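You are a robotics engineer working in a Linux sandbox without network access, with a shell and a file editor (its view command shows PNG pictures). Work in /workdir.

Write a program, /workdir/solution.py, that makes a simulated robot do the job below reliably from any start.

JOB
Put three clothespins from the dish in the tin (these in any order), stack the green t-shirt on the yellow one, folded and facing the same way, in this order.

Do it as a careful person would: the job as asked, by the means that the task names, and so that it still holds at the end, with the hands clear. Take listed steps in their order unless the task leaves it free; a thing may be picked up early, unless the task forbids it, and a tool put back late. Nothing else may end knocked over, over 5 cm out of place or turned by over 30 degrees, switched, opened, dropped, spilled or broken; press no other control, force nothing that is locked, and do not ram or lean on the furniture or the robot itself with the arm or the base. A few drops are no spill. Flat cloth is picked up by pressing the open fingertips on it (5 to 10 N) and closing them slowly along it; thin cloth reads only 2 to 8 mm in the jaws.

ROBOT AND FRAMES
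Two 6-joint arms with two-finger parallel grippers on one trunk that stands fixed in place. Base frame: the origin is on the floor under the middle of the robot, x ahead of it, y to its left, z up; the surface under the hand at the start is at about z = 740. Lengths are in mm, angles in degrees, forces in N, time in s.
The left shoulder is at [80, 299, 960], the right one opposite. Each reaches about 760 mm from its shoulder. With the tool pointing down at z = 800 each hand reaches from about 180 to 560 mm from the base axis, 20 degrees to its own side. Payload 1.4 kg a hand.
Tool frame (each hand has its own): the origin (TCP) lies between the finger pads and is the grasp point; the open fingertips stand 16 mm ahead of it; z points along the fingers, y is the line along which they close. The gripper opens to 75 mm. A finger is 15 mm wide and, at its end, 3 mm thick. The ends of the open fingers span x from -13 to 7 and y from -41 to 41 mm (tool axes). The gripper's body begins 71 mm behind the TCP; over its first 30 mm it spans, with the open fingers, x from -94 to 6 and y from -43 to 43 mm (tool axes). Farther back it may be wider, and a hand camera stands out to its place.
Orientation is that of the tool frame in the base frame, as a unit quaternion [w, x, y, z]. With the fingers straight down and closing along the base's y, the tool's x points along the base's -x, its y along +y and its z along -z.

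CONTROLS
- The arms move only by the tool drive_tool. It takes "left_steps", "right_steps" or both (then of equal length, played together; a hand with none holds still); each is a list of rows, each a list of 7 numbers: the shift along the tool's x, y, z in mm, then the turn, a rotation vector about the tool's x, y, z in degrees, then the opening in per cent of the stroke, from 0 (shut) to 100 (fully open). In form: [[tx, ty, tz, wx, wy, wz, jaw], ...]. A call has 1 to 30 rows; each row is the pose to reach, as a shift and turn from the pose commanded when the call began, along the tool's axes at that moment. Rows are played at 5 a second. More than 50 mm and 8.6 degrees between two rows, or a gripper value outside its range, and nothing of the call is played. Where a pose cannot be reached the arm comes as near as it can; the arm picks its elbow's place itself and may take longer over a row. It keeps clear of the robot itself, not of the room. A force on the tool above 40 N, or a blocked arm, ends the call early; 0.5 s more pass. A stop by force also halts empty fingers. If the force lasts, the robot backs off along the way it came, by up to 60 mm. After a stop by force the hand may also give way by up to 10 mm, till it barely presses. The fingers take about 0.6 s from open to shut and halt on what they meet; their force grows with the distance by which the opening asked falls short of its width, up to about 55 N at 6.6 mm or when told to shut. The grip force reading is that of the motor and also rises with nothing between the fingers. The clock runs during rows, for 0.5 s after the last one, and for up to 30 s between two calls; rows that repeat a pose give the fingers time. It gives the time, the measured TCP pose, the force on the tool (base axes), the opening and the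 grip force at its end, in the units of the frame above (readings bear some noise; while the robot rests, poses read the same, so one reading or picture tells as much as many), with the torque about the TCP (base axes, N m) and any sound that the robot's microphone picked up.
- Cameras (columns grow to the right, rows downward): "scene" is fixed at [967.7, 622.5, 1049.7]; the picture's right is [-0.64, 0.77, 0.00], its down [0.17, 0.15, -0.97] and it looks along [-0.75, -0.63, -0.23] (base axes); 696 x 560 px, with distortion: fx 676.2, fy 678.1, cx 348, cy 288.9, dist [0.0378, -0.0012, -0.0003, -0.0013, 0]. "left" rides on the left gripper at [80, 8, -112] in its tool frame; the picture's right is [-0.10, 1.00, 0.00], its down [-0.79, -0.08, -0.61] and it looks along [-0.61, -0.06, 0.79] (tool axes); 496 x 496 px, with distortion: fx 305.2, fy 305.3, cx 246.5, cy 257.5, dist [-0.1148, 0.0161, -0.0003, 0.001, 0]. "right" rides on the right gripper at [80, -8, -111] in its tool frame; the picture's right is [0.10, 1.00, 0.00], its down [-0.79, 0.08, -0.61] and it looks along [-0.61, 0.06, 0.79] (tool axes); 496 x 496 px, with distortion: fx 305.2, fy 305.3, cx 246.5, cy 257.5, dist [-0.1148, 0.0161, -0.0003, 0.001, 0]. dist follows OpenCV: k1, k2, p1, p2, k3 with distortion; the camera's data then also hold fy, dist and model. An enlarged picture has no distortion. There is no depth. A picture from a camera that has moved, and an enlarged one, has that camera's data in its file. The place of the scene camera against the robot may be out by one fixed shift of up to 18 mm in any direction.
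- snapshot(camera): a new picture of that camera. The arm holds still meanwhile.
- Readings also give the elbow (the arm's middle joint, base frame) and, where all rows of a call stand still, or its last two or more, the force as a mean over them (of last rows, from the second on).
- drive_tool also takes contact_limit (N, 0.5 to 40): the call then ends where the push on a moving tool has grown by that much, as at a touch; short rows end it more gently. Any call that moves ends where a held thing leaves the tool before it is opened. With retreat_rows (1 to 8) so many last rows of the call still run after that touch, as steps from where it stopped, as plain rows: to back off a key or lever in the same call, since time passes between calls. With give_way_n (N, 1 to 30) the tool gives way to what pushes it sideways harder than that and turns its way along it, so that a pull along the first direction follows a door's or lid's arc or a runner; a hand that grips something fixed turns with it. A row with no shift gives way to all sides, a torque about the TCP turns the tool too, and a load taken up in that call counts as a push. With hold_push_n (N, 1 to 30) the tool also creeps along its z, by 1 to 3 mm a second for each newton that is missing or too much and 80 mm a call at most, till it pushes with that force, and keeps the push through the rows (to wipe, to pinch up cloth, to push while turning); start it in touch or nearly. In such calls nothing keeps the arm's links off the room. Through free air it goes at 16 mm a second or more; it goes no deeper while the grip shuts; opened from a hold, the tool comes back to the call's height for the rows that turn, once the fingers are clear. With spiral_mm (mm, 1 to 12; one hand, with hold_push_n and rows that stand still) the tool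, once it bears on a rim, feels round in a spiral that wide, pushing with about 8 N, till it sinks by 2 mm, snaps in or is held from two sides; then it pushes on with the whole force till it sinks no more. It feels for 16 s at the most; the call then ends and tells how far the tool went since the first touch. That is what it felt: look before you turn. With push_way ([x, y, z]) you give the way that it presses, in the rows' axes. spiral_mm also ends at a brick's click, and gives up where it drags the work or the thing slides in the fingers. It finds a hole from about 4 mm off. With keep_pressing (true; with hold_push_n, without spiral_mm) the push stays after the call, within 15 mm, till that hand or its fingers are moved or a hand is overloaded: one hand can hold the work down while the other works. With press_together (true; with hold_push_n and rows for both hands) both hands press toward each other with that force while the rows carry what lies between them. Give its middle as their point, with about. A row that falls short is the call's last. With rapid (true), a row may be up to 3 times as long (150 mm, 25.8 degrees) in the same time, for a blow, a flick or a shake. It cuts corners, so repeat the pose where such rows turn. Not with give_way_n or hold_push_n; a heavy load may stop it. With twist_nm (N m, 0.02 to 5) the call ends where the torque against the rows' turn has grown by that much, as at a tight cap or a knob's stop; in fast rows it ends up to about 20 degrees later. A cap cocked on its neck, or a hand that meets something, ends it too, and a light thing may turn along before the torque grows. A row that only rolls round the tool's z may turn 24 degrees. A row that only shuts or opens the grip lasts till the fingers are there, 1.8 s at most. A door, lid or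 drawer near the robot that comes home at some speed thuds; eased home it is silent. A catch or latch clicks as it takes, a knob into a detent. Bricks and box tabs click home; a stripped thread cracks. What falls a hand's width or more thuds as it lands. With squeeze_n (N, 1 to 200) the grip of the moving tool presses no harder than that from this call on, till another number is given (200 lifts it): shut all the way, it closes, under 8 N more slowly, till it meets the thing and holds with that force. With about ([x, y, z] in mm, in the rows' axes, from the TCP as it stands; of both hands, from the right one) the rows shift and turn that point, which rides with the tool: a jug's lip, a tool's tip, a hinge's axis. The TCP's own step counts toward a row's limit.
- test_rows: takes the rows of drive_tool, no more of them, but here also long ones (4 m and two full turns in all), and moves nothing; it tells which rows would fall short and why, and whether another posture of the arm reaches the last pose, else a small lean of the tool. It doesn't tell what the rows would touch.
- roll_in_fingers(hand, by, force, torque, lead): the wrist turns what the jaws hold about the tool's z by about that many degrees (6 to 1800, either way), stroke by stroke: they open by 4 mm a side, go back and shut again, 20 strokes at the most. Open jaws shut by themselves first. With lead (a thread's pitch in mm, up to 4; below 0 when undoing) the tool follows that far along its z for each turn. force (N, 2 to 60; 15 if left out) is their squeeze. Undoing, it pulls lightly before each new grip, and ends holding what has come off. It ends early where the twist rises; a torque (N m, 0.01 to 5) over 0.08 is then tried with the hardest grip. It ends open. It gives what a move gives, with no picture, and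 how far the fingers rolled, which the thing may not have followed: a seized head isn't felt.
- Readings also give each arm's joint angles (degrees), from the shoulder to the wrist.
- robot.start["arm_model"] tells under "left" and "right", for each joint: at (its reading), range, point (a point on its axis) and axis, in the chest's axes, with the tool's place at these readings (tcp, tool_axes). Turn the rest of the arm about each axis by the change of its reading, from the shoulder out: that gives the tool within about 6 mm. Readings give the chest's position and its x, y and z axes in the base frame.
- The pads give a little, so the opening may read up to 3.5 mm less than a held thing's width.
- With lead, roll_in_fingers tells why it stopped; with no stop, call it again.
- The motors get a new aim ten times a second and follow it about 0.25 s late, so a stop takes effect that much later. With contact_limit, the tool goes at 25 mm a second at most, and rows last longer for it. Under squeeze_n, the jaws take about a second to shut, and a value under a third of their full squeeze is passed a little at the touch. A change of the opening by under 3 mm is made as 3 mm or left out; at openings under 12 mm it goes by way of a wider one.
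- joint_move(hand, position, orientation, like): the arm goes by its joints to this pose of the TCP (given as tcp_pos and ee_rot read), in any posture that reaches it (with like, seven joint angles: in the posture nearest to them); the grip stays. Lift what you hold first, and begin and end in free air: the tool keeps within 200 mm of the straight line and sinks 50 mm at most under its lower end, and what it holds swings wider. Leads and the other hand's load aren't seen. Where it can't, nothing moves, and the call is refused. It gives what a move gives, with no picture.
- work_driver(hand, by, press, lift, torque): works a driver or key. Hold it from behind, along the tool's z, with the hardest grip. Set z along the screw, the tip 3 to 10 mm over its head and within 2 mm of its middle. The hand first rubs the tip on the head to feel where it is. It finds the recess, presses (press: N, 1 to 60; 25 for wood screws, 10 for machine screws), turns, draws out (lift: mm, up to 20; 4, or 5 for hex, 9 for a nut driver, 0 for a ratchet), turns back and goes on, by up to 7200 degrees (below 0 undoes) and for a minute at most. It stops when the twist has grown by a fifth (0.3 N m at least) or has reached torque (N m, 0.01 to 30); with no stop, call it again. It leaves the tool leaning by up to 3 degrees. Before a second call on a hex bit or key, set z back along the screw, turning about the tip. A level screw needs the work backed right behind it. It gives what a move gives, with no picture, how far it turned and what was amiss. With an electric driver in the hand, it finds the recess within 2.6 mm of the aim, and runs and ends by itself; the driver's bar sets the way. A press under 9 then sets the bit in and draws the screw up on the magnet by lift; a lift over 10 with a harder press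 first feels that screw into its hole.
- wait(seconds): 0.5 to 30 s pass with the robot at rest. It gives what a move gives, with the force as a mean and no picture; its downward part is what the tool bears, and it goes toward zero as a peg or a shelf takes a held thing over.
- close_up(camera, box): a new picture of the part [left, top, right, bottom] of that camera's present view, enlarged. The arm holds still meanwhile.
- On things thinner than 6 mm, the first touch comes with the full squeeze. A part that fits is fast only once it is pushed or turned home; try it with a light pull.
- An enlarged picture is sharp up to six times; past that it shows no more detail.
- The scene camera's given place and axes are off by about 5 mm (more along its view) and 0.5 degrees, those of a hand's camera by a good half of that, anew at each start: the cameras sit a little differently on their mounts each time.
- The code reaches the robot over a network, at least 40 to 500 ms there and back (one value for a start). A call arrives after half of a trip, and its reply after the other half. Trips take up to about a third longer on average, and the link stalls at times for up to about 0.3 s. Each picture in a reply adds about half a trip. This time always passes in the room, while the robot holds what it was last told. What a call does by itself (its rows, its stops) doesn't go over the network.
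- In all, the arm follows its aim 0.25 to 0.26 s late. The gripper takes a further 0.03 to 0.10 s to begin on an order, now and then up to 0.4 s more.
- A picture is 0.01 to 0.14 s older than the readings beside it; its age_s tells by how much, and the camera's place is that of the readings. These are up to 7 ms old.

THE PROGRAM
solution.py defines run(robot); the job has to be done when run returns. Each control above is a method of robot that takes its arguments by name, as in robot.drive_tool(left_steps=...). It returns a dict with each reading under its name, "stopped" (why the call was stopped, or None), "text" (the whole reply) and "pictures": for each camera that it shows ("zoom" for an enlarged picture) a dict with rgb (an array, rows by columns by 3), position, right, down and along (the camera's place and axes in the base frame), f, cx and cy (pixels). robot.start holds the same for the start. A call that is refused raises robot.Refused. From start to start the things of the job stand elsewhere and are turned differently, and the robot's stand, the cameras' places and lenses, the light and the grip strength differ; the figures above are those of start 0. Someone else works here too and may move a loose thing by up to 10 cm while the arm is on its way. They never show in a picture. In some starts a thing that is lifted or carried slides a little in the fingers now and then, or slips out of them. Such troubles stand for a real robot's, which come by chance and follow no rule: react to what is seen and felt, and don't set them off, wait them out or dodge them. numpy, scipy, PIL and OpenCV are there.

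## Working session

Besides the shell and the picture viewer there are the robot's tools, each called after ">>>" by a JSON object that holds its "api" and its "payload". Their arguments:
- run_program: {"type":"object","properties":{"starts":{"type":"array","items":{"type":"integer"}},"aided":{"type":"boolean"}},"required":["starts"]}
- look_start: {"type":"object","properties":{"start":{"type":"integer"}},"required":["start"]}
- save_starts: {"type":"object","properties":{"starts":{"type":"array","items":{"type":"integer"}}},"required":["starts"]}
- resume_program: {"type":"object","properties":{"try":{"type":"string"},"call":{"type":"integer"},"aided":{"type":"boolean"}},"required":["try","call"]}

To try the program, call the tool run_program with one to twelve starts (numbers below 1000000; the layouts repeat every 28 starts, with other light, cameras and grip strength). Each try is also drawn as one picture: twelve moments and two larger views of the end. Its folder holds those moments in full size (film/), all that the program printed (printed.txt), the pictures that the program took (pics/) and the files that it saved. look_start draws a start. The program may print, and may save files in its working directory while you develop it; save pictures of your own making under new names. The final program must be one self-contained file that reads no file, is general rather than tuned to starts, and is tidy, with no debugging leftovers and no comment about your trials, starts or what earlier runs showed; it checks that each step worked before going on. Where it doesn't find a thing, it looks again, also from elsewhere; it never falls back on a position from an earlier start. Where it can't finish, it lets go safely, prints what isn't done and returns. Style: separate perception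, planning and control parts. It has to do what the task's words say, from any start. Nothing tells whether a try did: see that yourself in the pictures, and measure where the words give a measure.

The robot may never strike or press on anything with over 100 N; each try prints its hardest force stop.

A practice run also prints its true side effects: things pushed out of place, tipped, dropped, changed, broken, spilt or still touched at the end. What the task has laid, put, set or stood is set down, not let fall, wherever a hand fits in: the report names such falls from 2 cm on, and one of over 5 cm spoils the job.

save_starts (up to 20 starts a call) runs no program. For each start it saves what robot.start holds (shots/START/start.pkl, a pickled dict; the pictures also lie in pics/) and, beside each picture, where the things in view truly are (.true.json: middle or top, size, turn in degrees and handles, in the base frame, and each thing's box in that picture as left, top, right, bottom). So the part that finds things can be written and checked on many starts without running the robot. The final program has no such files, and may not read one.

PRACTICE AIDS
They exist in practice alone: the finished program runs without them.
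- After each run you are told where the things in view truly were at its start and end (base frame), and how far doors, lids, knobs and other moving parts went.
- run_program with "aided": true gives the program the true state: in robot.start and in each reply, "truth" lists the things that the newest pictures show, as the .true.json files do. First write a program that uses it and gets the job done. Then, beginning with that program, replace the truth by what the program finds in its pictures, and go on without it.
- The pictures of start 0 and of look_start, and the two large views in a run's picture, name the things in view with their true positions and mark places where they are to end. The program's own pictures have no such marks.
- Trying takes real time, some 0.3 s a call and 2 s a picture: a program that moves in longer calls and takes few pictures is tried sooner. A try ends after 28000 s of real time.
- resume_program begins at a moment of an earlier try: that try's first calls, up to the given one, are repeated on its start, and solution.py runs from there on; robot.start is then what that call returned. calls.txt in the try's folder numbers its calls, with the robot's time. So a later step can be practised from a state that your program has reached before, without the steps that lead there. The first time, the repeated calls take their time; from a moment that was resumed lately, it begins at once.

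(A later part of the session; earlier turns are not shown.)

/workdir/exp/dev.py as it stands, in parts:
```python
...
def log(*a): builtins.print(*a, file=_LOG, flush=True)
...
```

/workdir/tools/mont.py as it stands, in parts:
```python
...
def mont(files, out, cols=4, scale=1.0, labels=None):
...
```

>>> {"api": "run_program", "payload": {"starts": [0,1,2,3,4,5,10,12,14,15,23,25], "aided": true}}

```text
start 0: the program ran to its end; ended at 581 s after 358 calls; force stops 1, the hardest at 40 N; side effects: wash tee is still touched; picture: runs/022_start0/film.png
truly, at the start (base frame, mm): clothespin middle [500.0, 284.0, 752.0], turned -91.0 degrees; wash tin top [382.0, 228.0, 744.0], turned -84.0 degrees; clothespin middle [552.0, 283.0, 752.0], turned -91.0 degrees; clothespin middle [604.0, 283.0, 752.0], turned -91.0 degrees; green t-shirt middle [490.0, -33.0, 775.0], its own corners (two of the hem, then the upper outer ends) [[483.0, -77.0, 741.0], [463.0, -27.0, 742.0], [481.0, 82.0, 741.0], [548.0, -73.0, 741.0]], the middle of its top edge [491.0, -4.0, 796.0], 18% lying open; tin middle [382.0, 228.0, 762.0], turned -84.0 degrees; dish middle [552.0, 283.0, 744.0], turned -91.0 degrees
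truly, at the end (base frame, mm): clothespin middle [374.0, 257.0, 752.0], turned 6.0 degrees; clothespin middle [379.0, 201.0, 752.0], turned 5.0 degrees; clothespin middle [390.0, 230.0, 752.0], turned 6.0 degrees; green t-shirt middle [463.0, -68.0, 1159.0], its own corners (two of the hem, then the upper outer ends) [[509.0, -226.0, 1232.0], [502.0, -164.0, 1168.0], [486.0, 119.0, 1260.0], [443.0, -174.0, 995.0]], the middle of its top edge [469.0, 33.0, 1025.0], 19% lying open
[278] Trying again: a pinch caught no cloth.
ns)
                    ~~~~~~~~~~~~~~~~~~~~~^^^^^^^^^^^^^^^^^^^^
  File "solution.py", line 1651, in call
    if s.last['time_s'] - s.start['time_s'] > CAP[0]: raise RuntimeError('time cap')
                                                      ^^^^^^^^^^^^^^^^^^^^^^^^^^^^^^
RuntimeError: time cap

start 1: the program ran to its end; ended at 326 s after 206 calls; force stops 0; side effects: none; picture: runs/022_start1/film.png
truly, at the start (base frame, mm): clothespin middle [612.0, 227.0, 752.0], turned -111.0 degrees; wash tin top [368.0, 233.0, 744.0], turned -76.0 degrees; clothespin middle [563.0, 245.0, 752.0], turned -111.0 degrees; clothespin middle [515.0, 264.0, 752.0], turned -111.0 degrees; green t-shirt middle [487.0, -29.0, 772.0], its own corners (two of the hem, then the upper outer ends) [[566.0, -25.0, 741.0], [494.0, -34.0, 741.0], [438.0, 69.0, 741.0], [542.0, -106.0, 741.0]], the middle of its top edge [403.0, -7.0, 745.0], 21% lying open; tin middle [368.0, 233.0, 762.0], turned -76.0 degrees; dish middle [563.0, 245.0, 744.0], turned -111.0 degrees; folded yellow t-shirt middle [429.0, -352.0, 771.0], turned -85.0 degrees; folded blue t-shirt middle [430.0, -346.0, 750.0], turned -88.0 degrees
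truly, at the end (base frame, mm): clothespin middle [355.0, 260.0, 752.0], turned -164.0 degrees; green t-shirt middle [407.0, -347.0, 796.0], its own corners (two of the hem, then the upper outer ends) [[480.0, -293.0, 790.0], [475.0, -418.0, 787.0], [469.0, -394.0, 789.0], [416.0, -320.0, 787.0]], the middle of its top edge [538.0, -343.0, 783.0], 32% lying open; folded yellow t-shirt middle [429.0, -352.0, 771.0], turned -85.0 degrees; tin middle [369.0, 233.0, 762.0], turned -76.0 degrees; folded blue t-shirt middle [430.0, -346.0, 750.0], turned -88.0 degrees; dish middle [571.0, 243.0, 744.0], turned -111.0 degrees
[196] stack [5.2 0.9] [216.7 208.9]

start 2: the program ran to its end; ended at 582 s after 287 calls; force stops 1, the hardest at 46 N; side effects: wash tee is still touched; picture: runs/022_start2/film.png
truly, at the start (base frame, mm): clothespin middle [611.0, 236.0, 752.0], turned -110.0 degrees; wash tin top [376.0, 273.0, 744.0], turned -86.0 degrees; clothespin middle [562.0, 254.0, 752.0], turned -110.0 degrees; clothespin middle [513.0, 271.0, 752.0], turned -110.0 degrees; green t-shirt middle [493.0, -11.0, 772.0], its own corners (two of the hem, then the upper outer ends) [[414.0, -16.0, 741.0], [486.0, -7.0, 741.0], [542.0, -109.0, 741.0], [438.0, 66.0, 741.0]], the middle of its top edge [577.0, -33.0, 745.0], 20% lying open; tin middle [376.0, 273.0, 762.0], turned -86.0 degrees; dish middle [562.0, 254.0, 744.0], turned -110.0 degrees; folded yellow t-shirt middle [442.0, -362.0, 771.0], turned -90.0 degrees; folded blue t-shirt middle [441.0, -359.0, 750.0], turned -92.0 degrees
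truly, at the end (base frame, mm): clothespin middle [389.0, 311.0, 752.0], turned 4.0 degrees; clothespin middle [372.0, 246.0, 752.0], turned -178.0 degrees; clothespin middle [370.0, 275.0, 752.0], turned 1.0 degrees; green t-shirt middle [408.0, -15.0, 750.0], its own corners (two of the hem, then the upper outer ends) [[515.0, -141.0, 742.0], [337.0, -246.0, 745.0], [592.0, -16.0, 747.0], [402.0, 151.0, 741.0]], the middle of its top edge [394.0, 164.0, 750.0], 52% lying open; folded blue t-shirt middle [441.0, -359.0, 750.0], turned -92.0 degrees; folded yellow t-shirt middle [442.0, -362.0, 771.0], turned -90.0 degrees; dish middle [584.0, 247.0, 744.0], turned -110.0 degrees; tin middle [382.0, 283.0, 762.0], turned -87.0 degrees; washing basket middle [732.0, -407.0, 790.0], turned -95.0 degrees
[52] Trying again: a clothespin is not where it was.
[177] Trying again: a move was stopped: stopped in row 3 (left hand): the force on the tool passed its limit at 46 N (the readings are from after the stop); the commanded pose is now the measured one.
ns)
                    ~~~~~~~~~~~~~~~~~~~~~^^^^^^^^^^^^^^^^^^^^
  File "solution.py", line 1651, in call
    if s.last['time_s'] - s.start['time_s'] > CAP[0]: raise RuntimeError('time cap')
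                                                      ^^^^^^^^^^^^^^^^^^^^^^^^^^^^^^
RuntimeError: time cap

start 3: the program ran to its end; ended at 192 s after 126 calls; force stops 0; side effects: none; picture: runs/022_start3/film.png
truly, at the start (base frame, mm): clothespin middle [616.0, 262.0, 752.0], turned -79.0 degrees; wash tin top [367.0, 273.0, 744.0], turned -93.0 degrees; clothespin middle [565.0, 252.0, 752.0], turned -79.0 degrees; clothespin middle [514.0, 243.0, 752.0], turned -79.0 degrees; green t-shirt middle [490.0, -33.0, 775.0], its own corners (two of the hem, then the upper outer ends) [[483.0, -77.0, 741.0], [463.0, -27.0, 742.0], [481.0, 82.0, 741.0], [548.0, -73.0, 741.0]], the middle of its top edge [491.0, -4.0, 796.0], 18% lying open; tin middle [367.0, 273.0, 762.0], turned -93.0 degrees; dish middle [565.0, 252.0, 744.0], turned -79.0 degrees
truly, at the end (base frame, mm): clothespin middle [364.0, 245.0, 752.0], turned -4.0 degrees; wash tin top [366.0, 273.0, 744.0], turned -93.0 degrees; clothespin middle [375.0, 299.0, 752.0], turned -1.0 degrees; clothespin middle [364.0, 271.0, 752.0], turned 177.0 degrees; green t-shirt middle [448.0, -43.0, 745.0], its own corners (two of the hem, then the upper outer ends) [[520.0, 158.0, 742.0], [314.0, 147.0, 756.0], [308.0, -185.0, 766.0], [652.0, -76.0, 741.0]], the middle of its top edge [490.0, -226.0, 742.0], 85% lying open; folded yellow t-shirt middle [445.0, -397.0, 771.0], turned -90.0 degrees; folded blue t-shirt middle [444.0, -395.0, 750.0], turned -92.0 degrees; tin middle [366.0, 273.0, 762.0], turned -93.0 degrees; dish middle [568.0, 253.0, 744.0], turned -80.0 degrees
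[111] Trying again: a move was stopped: stopped in row 10 (left hand): the arm was blocked (arm near the other arm); the commanded pose is now the measured one.
[120] Trying again: a move was stopped: left hand out of reach, approached as far as the arm can.
[122] Not done: a move was stopped: right hand out of reach, approached as far as the arm can.

start 4: the program ran to its end; ended at 351 s after 218 calls; force stops 0; side effects: none; picture: runs/022_start4/film.png
truly, at the start (base frame, mm): clothespin middle [522.0, 283.0, 752.0], turned -120.0 degrees; wash tin top [384.0, 256.0, 744.0], turned -96.0 degrees; clothespin middle [567.0, 257.0, 752.0], turned -120.0 degrees; clothespin middle [612.0, 231.0, 752.0], turned -120.0 degrees; green t-shirt middle [490.0, -83.0, 775.0], its own corners (two of the hem, then the upper outer ends) [[483.0, -127.0, 741.0], [463.0, -77.0, 742.0], [481.0, 32.0, 741.0], [548.0, -123.0, 741.0]], the middle of its top edge [491.0, -54.0, 796.0], 18% lying open; tin middle [384.0, 256.0, 762.0], turned -96.0 degrees
truly, at the end (base frame, mm): clothespin middle [375.0, 234.0, 752.0], turned 173.0 degrees; clothespin middle [384.0, 287.0, 752.0], turned -5.0 degrees; clothespin middle [378.0, 261.0, 752.0], turned -8.0 degrees; green t-shirt middle [400.0, -460.0, 795.0], its own corners (two of the hem, then the upper outer ends) [[502.0, -365.0, 783.0], [485.0, -523.0, 794.0], [428.0, -459.0, 793.0], [438.0, -431.0, 801.0]], the middle of its top edge [512.0, -460.0, 785.0], 30% lying open; folded yellow t-shirt middle [431.0, -451.0, 771.0], turned -86.0 degrees; folded blue t-shirt middle [433.0, -448.0, 750.0], turned -88.0 degrees; tin middle [384.0, 256.0, 762.0], turned -96.0 degrees; dish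 middle [585.0, 248.0, 744.0], turned -120.0 degrees
[208] stack [-10.8 -10.1] [197.4 225.8]

start 5: the program ran to its end; ended at 582 s after 325 calls; force stops 0; side effects: wash tee is still touched; picture: runs/022_start5/film.png
truly, at the start (base frame, mm): clothespin middle [508.0, 284.0, 752.0], turned -98.0 degrees; wash tin top [385.0, 227.0, 744.0], turned -98.0 degrees; clothespin middle [559.0, 277.0, 752.0], turned -98.0 degrees; clothespin middle [610.0, 269.0, 752.0], turned -98.0 degrees; green t-shirt middle [490.0, -33.0, 775.0], its own corners (two of the hem, then the upper outer ends) [[483.0, -77.0, 741.0], [463.0, -27.0, 742.0], [481.0, 82.0, 741.0], [548.0, -73.0, 741.0]], the middle of its top edge [491.0, -4.0, 796.0], 18% lying open; tin middle [385.0, 227.0, 762.0], turned -98.0 degrees; dish middle [559.0, 277.0, 744.0], turned -98.0 degrees
truly, at the end (base frame, mm): clothespin middle [376.0, 198.0, 752.0], turned 173.0 degrees; clothespin middle [386.0, 226.0, 752.0], turned 174.0 degrees; green t-shirt middle [412.0, -67.0, 749.0], its own corners (two of the hem, then the upper outer ends) [[612.0, -231.0, 742.0], [599.0, 68.0, 744.0], [303.0, 101.0, 782.0], [322.0, -253.0, 761.0]], the middle of its top edge [403.0, -47.0, 759.0], 66% lying open; tin middle [385.0, 227.0, 762.0], turned -98.0 degrees; folded blue t-shirt middle [443.0, -405.0, 750.0], turned -101.0 degrees; folded yellow t-shirt middle [445.0, -403.0, 771.0], turned -98.0 degrees; dish middle [567.0, 275.0, 744.0], turned -98.0 degrees
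[148] Trying again: a pinch caught no cloth.
[257] Trying again: a pinch caught no cloth.
ns)
                    ~~~~~~~~~~~~~~~~~~~~~^^^^^^^^^^^^^^^^^^^^
  File "solution.py", line 1651, in call
    if s.last['time_s'] - s.start['time_s'] > CAP[0]: raise RuntimeError('time cap')
                                                      ^^^^^^^^^^^^^^^^^^^^^^^^^^^^^^
RuntimeError: time cap

start 10: the program ran to its end; ended at 538 s after 280 calls; force stops 0; side effects: none; picture: runs/022_start10/film.png
truly, at the start (base frame, mm): clothespin middle [566.0, 397.0, 752.0], turned -104.0 degrees; wash tin top [390.0, 404.0, 744.0], turned -93.0 degrees; clothespin middle [616.0, 384.0, 752.0], turned -104.0 degrees; clothespin middle [515.0, 409.0, 752.0], turned -104.0 degrees; green t-shirt middle [490.0, 93.0, 775.0], its own corners (two of the hem, then the upper outer ends) [[497.0, 137.0, 741.0], [517.0, 87.0, 742.0], [499.0, -23.0, 741.0], [432.0, 132.0, 741.0]], the middle of its top edge [489.0, 63.0, 797.0], 18% lying open; tin middle [390.0, 404.0, 762.0], turned -93.0 degrees; dish middle [566.0, 397.0, 744.0], turned -104.0 degrees; folded yellow t-shirt middle [444.0, -311.0, 771.0], turned -81.0 degrees; folded blue t-shirt middle [443.0, -302.0, 750.0], turned -83.0 degrees
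truly, at the end (base frame, mm): clothespin middle [389.0, 431.0, 752.0], turned -4.0 degrees; clothespin middle [386.0, 403.0, 752.0], turned -4.0 degrees; green t-shirt middle [403.0, -318.0, 797.0], its own corners (two of the hem, then the upper outer ends) [[484.0, -267.0, 792.0], [522.0, -358.0, 785.0], [420.0, -388.0, 788.0], [446.0, -317.0, 798.0]], the middle of its top edge [515.0, -330.0, 803.0], 28% lying open; tin middle [390.0, 404.0, 762.0], turned -93.0 degrees; folded yellow t-shirt middle [444.0, -311.0, 771.0], turned -81.0 degrees; folded blue t-shirt middle [443.0, -302.0, 750.0], turned -83.0 degrees; dish middle [570.0, 396.0, 744.0], turned -104.0 degrees
[270] stack [-9.8  2.5] [187.7 204.1]

start 12: the program ran to its end; ended at 580 s after 376 calls; force stops 3, the hardest at 42 N; side effects: wash tee is still touched; picture: runs/022_start12/film.png
truly, at the start (base frame, mm): clothespin middle [560.0, 410.0, 752.0], turned -71.0 degrees; wash tin top [322.0, 383.0, 744.0], turned -69.0 degrees; clothespin middle [462.0, 376.0, 752.0], turned -71.0 degrees; clothespin middle [511.0, 393.0, 752.0], turned -71.0 degrees; green t-shirt middle [437.0, 121.0, 772.0], its own corners (two of the hem, then the upper outer ends) [[516.0, 125.0, 741.0], [444.0, 116.0, 741.0], [388.0, 219.0, 741.0], [492.0, 44.0, 741.0]], the middle of its top edge [353.0, 143.0, 745.0], 21% lying open; tin middle [322.0, 383.0, 762.0], turned -69.0 degrees; dish middle [511.0, 393.0, 744.0], turned -71.0 degrees; folded yellow t-shirt middle [376.0, -269.0, 771.0], turned -89.0 degrees; folded blue t-shirt middle [374.0, -266.0, 750.0], turned -92.0 degrees
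truly, at the end (base frame, mm): clothespin middle [311.0, 407.0, 752.0], turned 21.0 degrees; clothespin middle [320.0, 378.0, 752.0], turned 20.0 degrees; green t-shirt middle [470.0, 73.0, 1142.0], its own corners (two of the hem, then the upper outer ends) [[470.0, 181.0, 1245.0], [460.0, 193.0, 1246.0], [518.0, -67.0, 1223.0], [444.0, 92.0, 908.0]], the middle of its top edge [505.0, -60.0, 1113.0], 18% lying open
[202] Trying again: a move was stopped: stopped in row 3 (right hand): the force on the tool passed its limit at 40 N (the readings are from after the stop); the commanded pose is now the measured one.
[363] Trying again: a move was stopped: stopped in row 4 (left hand): the force on the tool passed its limit at 42 N (the readings are from after the stop); the commanded pose is now the measured one.
ns)
                    ~~~~~~~~~~~~~~~~~~~~~^^^^^^^^^^^^^^^^^^^^
  File "solution.py", line 1651, in call
    if s.last['time_s'] - s.start['time_s'] > CAP[0]: raise RuntimeError('time cap')
                                                      ^^^^^^^^^^^^^^^^^^^^^^^^^^^^^^
RuntimeError: time cap

start 14: the program ran to its end; ended at 581 s after 355 calls; force stops 0; side effects: wash tee is still touched; picture: runs/022_start14/film.png
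truly, at the start (base frame, mm): clothespin middle [514.0, 254.0, 752.0], turned -95.0 degrees; wash tin top [376.0, 232.0, 744.0], turned -63.0 degrees; clothespin middle [566.0, 250.0, 752.0], turned -95.0 degrees; clothespin middle [618.0, 245.0, 752.0], turned -95.0 degrees; green t-shirt middle [490.0, -33.0, 775.0], its own corners (two of the hem, then the upper outer ends) [[483.0, -77.0, 741.0], [463.0, -27.0, 742.0], [481.0, 82.0, 741.0], [548.0, -73.0, 741.0]], the middle of its top edge [491.0, -4.0, 796.0], 18% lying open; tin middle [376.0, 232.0, 762.0], turned -63.0 degrees; dish middle [566.0, 250.0, 744.0], turned -95.0 degrees
truly, at the end (base frame, mm): clothespin middle [361.0, 257.0, 752.0], turned 27.0 degrees; clothespin middle [373.0, 231.0, 752.0], turned -154.0 degrees; green t-shirt middle [444.0, -43.0, 746.0], its own corners (two of the hem, then the upper outer ends) [[654.0, 5.0, 756.0], [679.0, -163.0, 742.0], [362.0, -210.0, 741.0], [315.0, 133.0, 743.0]], the middle of its top edge [252.0, -47.0, 728.0], 78% lying open; dish middle [567.0, 250.0, 744.0], turned -95.0 degrees; folded yellow t-shirt middle [433.0, -395.0, 771.0], turned -89.0 degrees; folded blue t-shirt middle [431.0, -392.0, 750.0], turned -91.0 degrees; tin middle [376.0, 232.0, 762.0], turned -63.0 degrees; washing basket middle [757.0, -377.0, 790.0], turned -105.0 degrees
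ns)
                    ~~~~~~~~~~~~~~~~~~~~~^^^^^^^^^^^^^^^^^^^^
  File "solution.py", line 1651, in call
    if s.last['time_s'] - s.start['time_s'] > CAP[0]: raise RuntimeError('time cap')
                                                      ^^^^^^^^^^^^^^^^^^^^^^^^^^^^^^
RuntimeError: time cap

start 15: the program ran to its end; ended at 414 s after 273 calls; force stops 0; side effects: wash peg1 was dropped, not set down; clothespin was let fall 8 cm into its place; picture: runs/022_start15/film.png
truly, at the start (base frame, mm): clothespin middle [620.0, 131.0, 752.0], turned -97.0 degrees; wash tin top [390.0, 161.0, 744.0], turned -95.0 degrees; clothespin middle [568.0, 137.0, 752.0], turned -97.0 degrees; clothespin middle [517.0, 143.0, 752.0], turned -97.0 degrees; green t-shirt middle [487.0, -129.0, 772.0], its own corners (two of the hem, then the upper outer ends) [[566.0, -125.0, 741.0], [494.0, -134.0, 741.0], [438.0, -31.0, 741.0], [542.0, -206.0, 741.0]], the middle of its top edge [403.0, -107.0, 745.0], 21% lying open; tin middle [390.0, 161.0, 762.0], turned -95.0 degrees; dish middle [568.0, 137.0, 744.0], turned -97.0 degrees
truly, at the end (base frame, mm): clothespin middle [388.0, 188.0, 752.0], turned 174.0 degrees; clothespin middle [461.0, 116.0, 748.0], turned -104.0 degrees; green t-shirt middle [420.0, -504.0, 795.0], its own corners (two of the hem, then the upper outer ends) [[476.0, -429.0, 783.0], [509.0, -563.0, 786.0], [441.0, -493.0, 804.0], [457.0, -442.0, 787.0]], the middle of its top edge [525.0, -498.0, 783.0], 30% lying open; folded yellow t-shirt middle [442.0, -501.0, 771.0], turned -83.0 degrees; folded blue t-shirt middle [442.0, -491.0, 750.0], turned -83.0 degrees; tin middle [390.0, 161.0, 762.0], turned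 -95.0 degrees
[53] Trying again: a move was stopped: stopped in row 7 (left hand): the held thing left the tool; the commanded pose is now the measured one.
[58] Trying again: no hand reaches a clothespin.
[63] Trying again: no hand reaches a clothespin.
[69] Trying again: no hand reaches a clothespin.
[74] Trying again: no hand reaches a clothespin.
[79] Trying again: no hand reaches a clothespin.
[85] Trying again: no hand reaches a clothespin.
[90] Trying again: no hand reaches a clothespin.
[95] Trying again: no hand reaches a clothespin.
[101] Trying again: no hand reaches a clothespin.
[104] Not done: not all three clothespins are seen in the tin.
[263] stack [-1.7 -1.3] [185.  216.5]

start 23: the program ran to its end; ended at 581 s after 323 calls; force stops 4, the hardest at 50 N; side effects: none; picture: runs/022_start23/film.png
truly, at the start (base frame, mm): clothespin middle [465.0, 382.0, 752.0], turned -91.0 degrees; wash tin top [323.0, 449.0, 744.0], turned -93.0 degrees; clothespin middle [517.0, 381.0, 752.0], turned -91.0 degrees; clothespin middle [569.0, 380.0, 752.0], turned -91.0 degrees; green t-shirt middle [440.0, 143.0, 775.0], its own corners (two of the hem, then the upper outer ends) [[447.0, 187.0, 741.0], [467.0, 137.0, 742.0], [450.0, 27.0, 741.0], [382.0, 182.0, 741.0]], the middle of its top edge [439.0, 113.0, 797.0], 18% lying open; tin middle [323.0, 449.0, 762.0], turned -93.0 degrees; dish middle [517.0, 381.0, 744.0], turned -91.0 degrees; folded yellow t-shirt middle [400.0, -287.0, 771.0], turned -90.0 degrees; folded blue t-shirt middle [398.0, -285.0, 750.0], turned -93.0 degrees
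truly, at the end (base frame, mm): clothespin middle [314.0, 422.0, 752.0], turned 178.0 degrees; wash tin top [323.0, 449.0, 744.0], turned -93.0 degrees; clothespin middle [318.0, 478.0, 752.0], turned 178.0 degrees; clothespin middle [329.0, 448.0, 752.0], turned -2.0 degrees; green t-shirt middle [397.0, 0.0, 751.0], its own corners (two of the hem, then the upper outer ends) [[327.0, -122.0, 785.0], [450.0, -70.0, 762.0], [617.0, 24.0, 741.0], [373.0, 105.0, 765.0]], the middle of its top edge [403.0, 167.0, 742.0], 55% lying open; tin middle [323.0, 449.0, 762.0], turned -93.0 degrees; folded yellow t-shirt middle [400.0, -287.0, 771.0], turned -90.0 degrees; folded blue t-shirt middle [398.0, -285.0, 750.0], turned -93.0 degrees; dish middle [527.0, 381.0, 744.0], turned -91.0 degrees
[93] Trying again: a move was stopped: stopped in row 3 (left hand): the force on the tool passed its limit at 45 N (the readings are from after the stop); the commanded pose is now the measured one.
[201] Trying again: a move was stopped: stopped in row 3 (left hand): the force on the tool passed its limit at 50 N (the readings are from after the stop); the commanded pose is now the measured one.
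[211] Trying again: a move was stopped: stopped in row 3 (left hand): the force on the tool passed its limit at 48 N (the readings are from after the stop); the commanded pose is now the measured one.
[221] Trying again: a move was stopped: stopped in row 3 (left hand): the force on the tool passed its limit at 50 N (the readings are from after the stop); the commanded pose is now the measured one.
["pictures"][hand]
              ~~~~~~~~~~~~~~~~~~~^^^^^^^^^^^^^
  File "solution.py", line 1651, in call
    if s.last['time_s'] - s.start['time_s'] > CAP[0]: raise RuntimeError('time cap')
                                                      ^^^^^^^^^^^^^^^^^^^^^^^^^^^^^^
RuntimeError: time cap

start 25: the program ran to its end; ended at 227 s after 155 calls; force stops 0; side effects: none; picture: runs/022_start25/film.png
truly, at the start (base frame, mm): clothespin middle [597.0, 246.0, 752.0], turned -97.0 degrees; wash tin top [384.0, 299.0, 744.0], turned -90.0 degrees; clothespin middle [545.0, 252.0, 752.0], turned -97.0 degrees; clothespin middle [493.0, 258.0, 752.0], turned -97.0 degrees; green t-shirt middle [487.0, -29.0, 772.0], its own corners (two of the hem, then the upper outer ends) [[566.0, -25.0, 741.0], [494.0, -34.0, 741.0], [438.0, 69.0, 741.0], [542.0, -106.0, 741.0]], the middle of its top edge [403.0, -7.0, 745.0], 21% lying open; tin middle [384.0, 299.0, 762.0], turned -90.0 degrees; dish middle [545.0, 252.0, 744.0], turned -97.0 degrees; folded yellow t-shirt middle [429.0, -360.0, 771.0], turned -89.0 degrees; folded blue t-shirt middle [427.0, -356.0, 750.0], turned -91.0 degrees
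truly, at the end (base frame, mm): clothespin middle [378.0, 271.0, 752.0], turned 178.0 degrees; clothespin middle [372.0, 326.0, 752.0], turned -180.0 degrees; clothespin middle [378.0, 300.0, 752.0], turned -178.0 degrees; green t-shirt middle [446.0, -4.0, 744.0], its own corners (two of the hem, then the upper outer ends) [[670.0, -150.0, 742.0], [661.0, 158.0, 749.0], [319.0, 208.0, 752.0], [330.0, -162.0, 741.0]], the middle of its top edge [257.0, -17.0, 719.0], 93% lying open; folded yellow t-shirt middle [429.0, -360.0, 771.0], turned -89.0 degrees; folded blue t-shirt middle [427.0, -356.0, 750.0], turned -91.0 degrees; washing basket middle [731.0, -407.0, 790.0], turned -94.0 degrees
[151] Trying again: a move was stopped: left hand out of reach, approached as far as the arm can.
[153] Not done: a move was stopped: left hand out of reach, approached as far as the arm can.
lay(rows[first:first + self.MOST_ROWS], options)
    ~~~~~~~~~~^^^^^^^^^^^^^^^^^^^^^^^^^^^^^^^^^^^^^^^^^^^^^
  File "solution.py", line 1066, in _play
    raise Failure(f"a move was stopped: {trouble}")
<run_path>.Failure: a move was stopped: left hand out of reach, approached as far as the arm can
```

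```bash
cd /workdir; sed -n '/^CAL/,/^BED/p' runs/022_start15/log.txt | grep -v '^FIT\|^CAL\|^ \|make_room' | sed -e 's/real=[0-9]* //; s/array//g; s/\.0\([],]\)/\1/g' | cut -c1-230 | sed -n 1,48p; cat runs/022_start15/printed.txt | head -3; for s in 1 4 10 15; do grep -h '^VARIANT\|^FINAL\|^SHIFT' runs/022_start$s/log.txt | cut -c1-900; done
```

```text
#19 t=32.0 view_over/view_from r7 L [544. 135. 968.] w75.0 F6 
PINS [(([575.6, 133.4]), 83), (([626.8, 126.9]), 83)] [([620, 131, 752], -97.0), ([568, 137, 752], -97.0), ([517, 143, 752], -97.0)]
#21 t=35.1 do/aim_at r11 L [574. 133. 856.] w75.0 F8 
PINS [(([624.8, 133.7]), 83), (([572.1, 140.3]), 83)] [([620, 131, 752], -97.0), ([568, 137, 752], -97.0), ([517, 143, 752], -97.0)]
#23 t=36.4 run/do r2 L [570. 139. 793.] w40.0 F5 
#24 t=37.9 run/do r4 L [571. 139. 762.] w40.0 F8 
#25 t=40.2 run/do r8 L [571. 140. 763.] w15.1 F6 
#26 t=41.4 run/do r3 L [570. 141. 829.] w15.1 F2 
#27 t=44.5 run/do r12 L [387. 134. 847.] w15.1 F5 
#29 t=47.1 run/do r5 L [390. 130. 783.] w15.1 F1 
#30 t=48.3 run/do r3 L [389. 131. 764.] w15.1 F1 
#31 t=50.1 run/do r6 L [390. 131. 862.] w26.1 F1 
#32 t=51.8 view_over/view_from r5 L [544. 134. 965.] w75.0 F8 
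PINS [(([629.4, 125.9]), 83)] [([385, 134, 752], 176.0), ([520, 143, 752], -97.0), ([623, 130, 752], -97.0)]
#34 t=54.8 do/aim_at r11 L [626. 127. 861.] w75.0 F10 
PINS [(([521.2, 146.5]), 83), (([626.7, 133.2]), 83)] [([385, 134, 752], 176.0), ([520, 143, 752], -97.0), ([623, 130, 752], -97.0)]
#36 t=56.0 run/do r2 L [623. 136. 797.] w40.1 F3 
#37 t=57.7 run/do r4 L [623. 134. 766.] w40.1 F10 
#38 t=59.9 run/do r8 L [623. 134. 767.] w15.1 F6 
#39 t=61.1 run/do r3 L [622. 133. 834.] w15.1 F7 
#40 t=64.2 run/do r12 L [395. 186. 848.] w15.0 F2 
#42 t=66.8 run/do r5 L [396. 185. 784.] w15.0 F2 
#43 t=68.0 run/do r3 L [395. 185. 765.] w15.0 F2 
#44 t=69.9 run/do r6 L [396. 185. 864.] w26.0 F2 
#45 t=71.5 view_over/view_from r5 L [544. 134. 964.] w75.0 F3 
PINS [(([530.8, 140.2]), 83)] [([385, 134, 752], 176.0), ([388, 188, 752], 174.0), ([523, 142, 752], -97.0)]
#47 t=75.1 do/aim_at r14 L [532. 140. 857.] w75.0 F10 
PINS [(([522. , 132.5]), 82), (([379.3, 125.6]), -3)] [([385, 134, 752], 176.0), ([388, 188, 752], 174.0), ([523, 142, 752], -97.0)]
#49 t=76.4 run/do r2 L [523. 133. 792.] w40.0 F2 
#50 t=77.8 run/do r4 L [522. 133. 760.] w40.0 F3 
#51 t=80.0 run/do r8 L [522. 134. 761.] w16.6 F4 
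#52 t=81.3 run/do r3 L [522. 135. 831.] w16.6 F7 
#53 t=83.8 run/do r12 L [440. 148. 842.] w0.2 F0 stopped in row 7 (left hand): the held thing left the tool; the commanded pose is now the measured one
PRINT Trying again: a move was stopped: stopped in row 7 (left hand): the held thing left the tool; the commanded pose is now the measured one.
#54 t=85.3 do/back_off r4 L [441. 148. 899.] w30.2 F2 R [ 302. -551. 1002.] w75.0 F2 
#55 t=87.3 view_over/view_from r7 L [545. 134. 966.] w75.0 F6 
PINS [] [([385, 134, 752], 176.0), ([388, 188, 752], 174.0), ([461, 116, 748], -104.0)]
#57 t=89.1 view_over/view_from r5 L [364. 156. 967.] w75.0 F3 
PINS [(([392.2, 184.7]), -7), (([392.4, 129. ]), -4), (([465.6, 111.2]), 79)] [([385, 134, 752], 176.0), ([388, 188, 752], 174.0), ([461, 116, 748], -104.0)]
PRINT Trying again: no hand reaches a clothespin.
#59 t=90.6 do/back_off r3 L [367. 157. 968.] w75.0 F2 R [ 302. -551. 1004.] w75.0 F5 
#60 t=92.3 view_over/view_from r5 L [544. 134. 968.] w75.0 F5 
PINS [] [([385, 134, 752], 176.0), ([388, 188, 752], 174.0), ([461, 116, 748], -104.0)]
#62 t=94.1 view_over/view_from r5 L [368. 159. 965.] w75.0 F3 
PINS [(([392.2, 184. ]), -8), (([390.1, 127.9]), -5), (([464.7, 110.8]), 79)] [([385, 134, 752], 176.0), ([388, 188, 752], 174.0), ([461, 116, 748], -104.0)]
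PRINT Trying again: no hand reaches a clothespin.
#64 t=95.6 do/back_off r3 L [367. 159. 966.] w75.0 F4 R [ 302. -552. 1007.] w75.0 F4 
#66 t=98.1 view_over/view_from r5 L [547. 136. 964.] w75.0 F10 
[53] Trying again: a move was stopped: stopped in row 7 (left hand): the held thing left the tool; the commanded pose is now the measured one.
[58] Trying again: no hand reaches a clothespin.
[63] Trying again: no hand reaches a clothespin.
VARIANT 66 340 /workdir/runs/022_start1
SHIFT [-0.  0.] [ 428. -348.] 4.75 137.99999999999997 {'name': 'folded yellow t-shirt', 'centre': [429.0, -352.0, 771.0], 'size': [189.0, 229.0, 21.0], 'yaw': -85.0, 'tilt': 0, 'foot_top_z': [761.0, 782.0]}
FINAL {'name': 'green t-shirt', 'centre': [407.0, -347.0, 796.0], 'corners': [[319.0, -440.0, 796.0], [532.0, -451.0, 788.0], [524.0, -264.0, 781.0], [317.0, -255.0, 791.0]], 'top_z': 819.0, 'own_corners': [[480.0, -293.0, 790.0], [475.0, -418.0, 787.0], [469.0, -394.0, 789.0], [416.0, -320.0, 787.0]], 'lies_open': 0.32, 'neck': [538.0, -343.0, 783.0]} {'name': 'folded yellow t-shirt', 'centre': [429.0, -352.0, 771.0], 'size': [189.0, 229.0, 21.0], 'yaw': -85.0, 'tilt': 0, 'foot_top_z': [761.0, 782.0]}
VARIANT 66 360 /workdir/runs/022_start4
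SHIFT [-3.4 64.9] [ 434. -450.] 2.5 154.99999999999997 {'name': 'folded yellow t-shirt', 'centre': [433.0, -445.0, 771.0], 'size': [189.0, 229.0, 21.0], 'yaw': -89.0, 'tilt': 0, 'foot_top_z': [761.0, 782.0]}
SHIFT [-0.  0.] [ 430. -376.] 5.5 154.99999999999997 {'name': 'folded yellow t-shirt', 'centre': [428.0, -371.0, 771.0], 'size': [189.0, 229.0, 21.0], 'yaw': -86.0, 'tilt': 0, 'foot_top_z': [761.0, 782.0]}
FINAL {'name': 'green t-shirt', 'centre': [400.0, -460.0, 795.0], 'corners': [[489.0, -567.0, 779.0], [515.0, -360.0, 797.0], [315.0, -354.0, 790.0], [311.0, -557.0, 803.0]], 'top_z': 824.0, 'own_corners': [[502.0, -365.0, 783.0], [485.0, -523.0, 794.0], [428.0, -459.0, 793.0], [438.0, -431.0, 801.0]], 'lies_open': 0.3, 'neck': [512.0, -460.0, 785.0]} {'name': 'folded yellow t-shirt', 'centre': [431.0, -451.0, 771.0], 'size': [189.0, 229.0, 21.0], 'yaw': -86.0, 'tilt': 0, 'foot_top_z': [761.0, 782.0]}
VARIANT 66 360 /workdir/runs/022_start10
SHIFT [-0.  0.] [ 440. -312.] 10.5 153.99999999999997 {'name': 'folded yellow t-shirt', 'centre': [444.0, -311.0, 771.0], 'size': [189.0, 229.0, 21.0], 'yaw': -81.0, 'tilt': 0, 'foot_top_z': [761.0, 782.0]}
FINAL {'name': 'green t-shirt', 'centre': [403.0, -318.0, 797.0], 'corners': [[330.0, -428.0, 789.0], [526.0, -380.0, 787.0], [490.0, -211.0, 792.0], [312.0, -235.0, 797.0]], 'top_z': 830.0, 'own_corners': [[484.0, -267.0, 792.0], [522.0, -358.0, 785.0], [420.0, -388.0, 788.0], [446.0, -317.0, 798.0]], 'lies_open': 0.28, 'neck': [515.0, -330.0, 803.0]} {'name': 'folded yellow t-shirt', 'centre': [444.0, -311.0, 771.0], 'size': [189.0, 229.0, 21.0], 'yaw': -81.0, 'tilt': 0, 'foot_top_z': [761.0, 782.0]}
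VARIANT 58 360 /workdir/runs/022_start15
SHIFT [ -5.8 109.8] [ 438. -494.] 5.5 143.0 {'name': 'folded yellow t-shirt', 'centre': [441.0, -497.0, 771.0], 'size': [189.0, 229.0, 21.0], 'yaw': -85.0, 'tilt': 0, 'foot_top_z': [761.0, 782.0]}
SHIFT [-0.  0.] [ 424. -372.] 8.75 143.0 {'name': 'folded yellow t-shirt', 'centre': [427.0, -376.0, 771.0], 'size': [189.0, 229.0, 21.0], 'yaw': -81.0, 'tilt': 0, 'foot_top_z': [761.0, 782.0]}
FINAL {'name': 'green t-shirt', 'centre': [420.0, -504.0, 795.0], 'corners': [[334.0, -606.0, 801.0], [535.0, -595.0, 800.0], [492.0, -391.0, 781.0], [332.0, -409.0, 780.0]], 'top_z': 819.0, 'own_corners': [[476.0, -429.0, 783.0], [509.0, -563.0, 786.0], [441.0, -493.0, 804.0], [457.0, -442.0, 787.0]], 'lies_open': 0.3, 'neck': [525.0, -498.0, 783.0]} {'name': 'folded yellow t-shirt', 'centre': [442.0, -501.0, 771.0], 'size': [189.0, 229.0, 21.0], 'yaw': -83.0, 'tilt': 0, 'foot_top_z': [761.0, 782.0]}
```

```bash
cd /workdir; cat > tools/folds.py <<'E'
"""folds.py out RUN...: strip, packet, hang, stack views"""
import sys,glob,cv2,re; sys.path.insert(0,'/workdir/tools'); from mont import mont
ims=[];L=[]
key=lambda f:int(re.search(r'(\d+)',f.split('/')[-1]).group(1))
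for R in sys.argv[2:]:
    F=sorted(glob.glob(R+'/top*.jpg')+glob.glob(R+'/z*.jpg'),key=key)
    h=[i for i,f in enumerate(F) if 'fold_hem' in f]
    if not h: continue
    pick=lambda t:([f for f in F[h[-1]:] if t in f] or [None])[-1]
    for f in [F[h[-1]-1] if h[-1] else None,F[h[-1]],pick('_stack.') and [f for f in F[h[-1]:] if re.search(r'top\d+_stack',f)][0],pick('hang'),pick('pile0'),pick('pile1')]:
        im=cv2.imread(f) if f else cv2.imread(F[0])*0
        k=310/im.shape[0]; im=cv2.resize(im,None,fx=k,fy=k,interpolation=cv2.INTER_AREA); c=im.shape[1]//2
        ims.append(im[:,max(c-165,0):c+165]); L.append(R.split('start')[1]+' '+(f.split('/')[-1][:-4] if f else ''))
mont(ims,sys.argv[1],6,1.0,L)
E
python3 tools/folds.py v/a.jpg runs/022_start{1,4,10,15}
```

```text
(no output)
```

View /workdir/v/a.jpg

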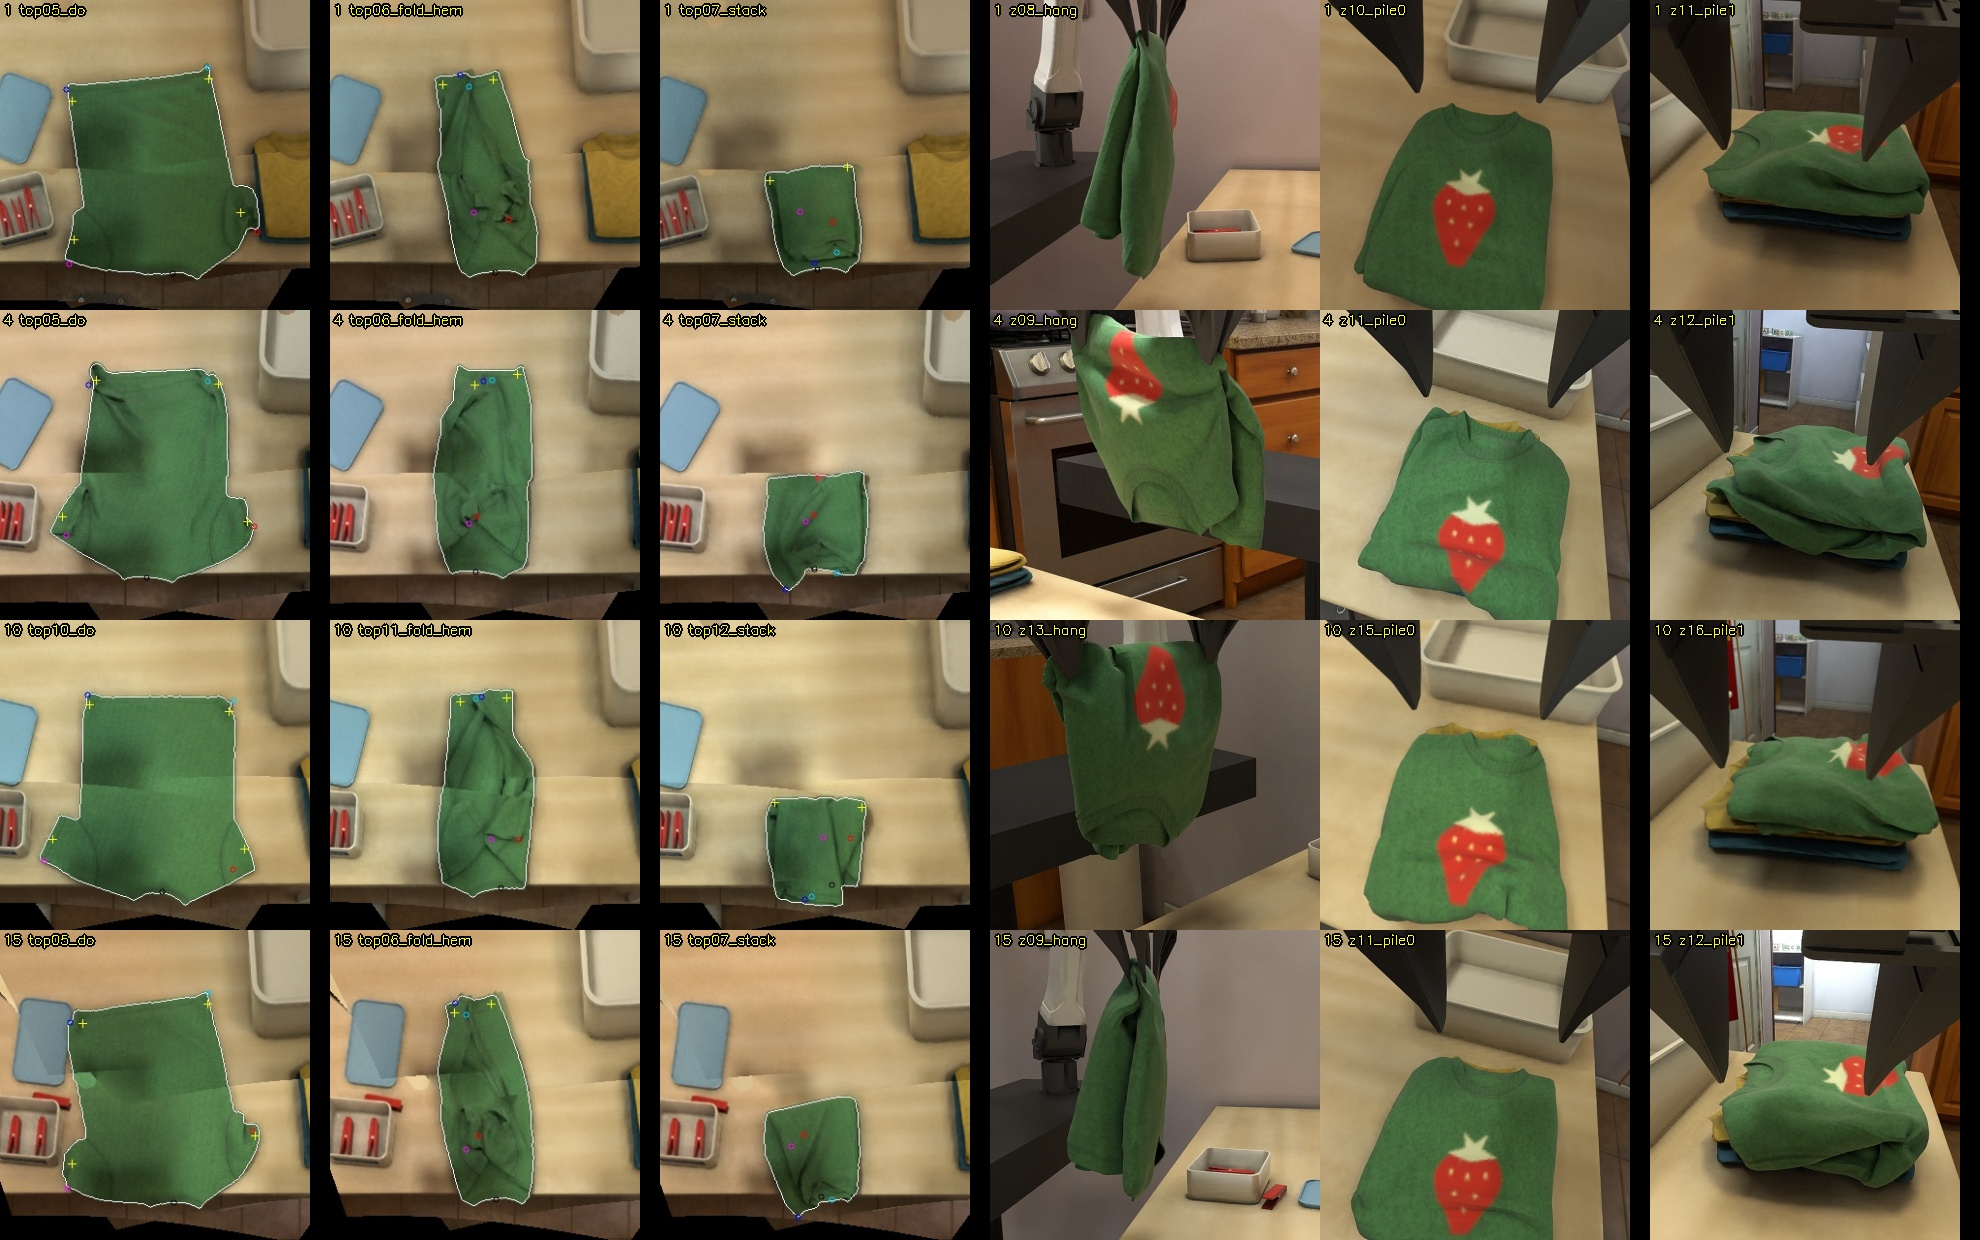

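```bash
cd /workdir; cat > tools/seq.py <<'E'
"""seq.py out size RUN...: the looks of each try with the hold chosen"""
import sys,glob,cv2,re; sys.path.insert(0,'/workdir/tools'); from mont import mont
ims=[];L=[]; S=int(sys.argv[2])
key=lambda f:int(re.search(r'(\d+)',f.split('/')[-1]).group(1))
for R in sys.argv[3:]:
    info={}; cur=None
    for l in open(R+'/log.txt'):
        w=l.split()
        if not w: continue
        if w[0]=='LOOK' and w[1]!='none': cur=int(w[1]); info[cur]='#'+w[4]
        elif cur and w[0]=='HOLD': info[cur]+=' '+w[1]
        elif cur and w[0]=='TAUT': info[cur]+=' '+w[1]
        elif cur and w[0]=='PRINT' and 'stack' not in l: info[cur]+=' !'
    for f in sorted(glob.glob(R+'/top*.jpg'),key=key):
        ims.append(cv2.resize(cv2.imread(f)[20:],(S,S*300//320),interpolation=cv2.INTER_AREA)); L.append(f"{R.split('start')[1]}/{key(f)} {info.get(key(f),'')}")
mont(ims,sys.argv[1],1980//S,1.0,L)
E
python3 tools/seq.py v/a.jpg 220 runs/022_start{0,2,3,5}; python3 tools/seq.py v/b.jpg 220 runs/022_start{12,14,25}
```

```text
(no output)
```

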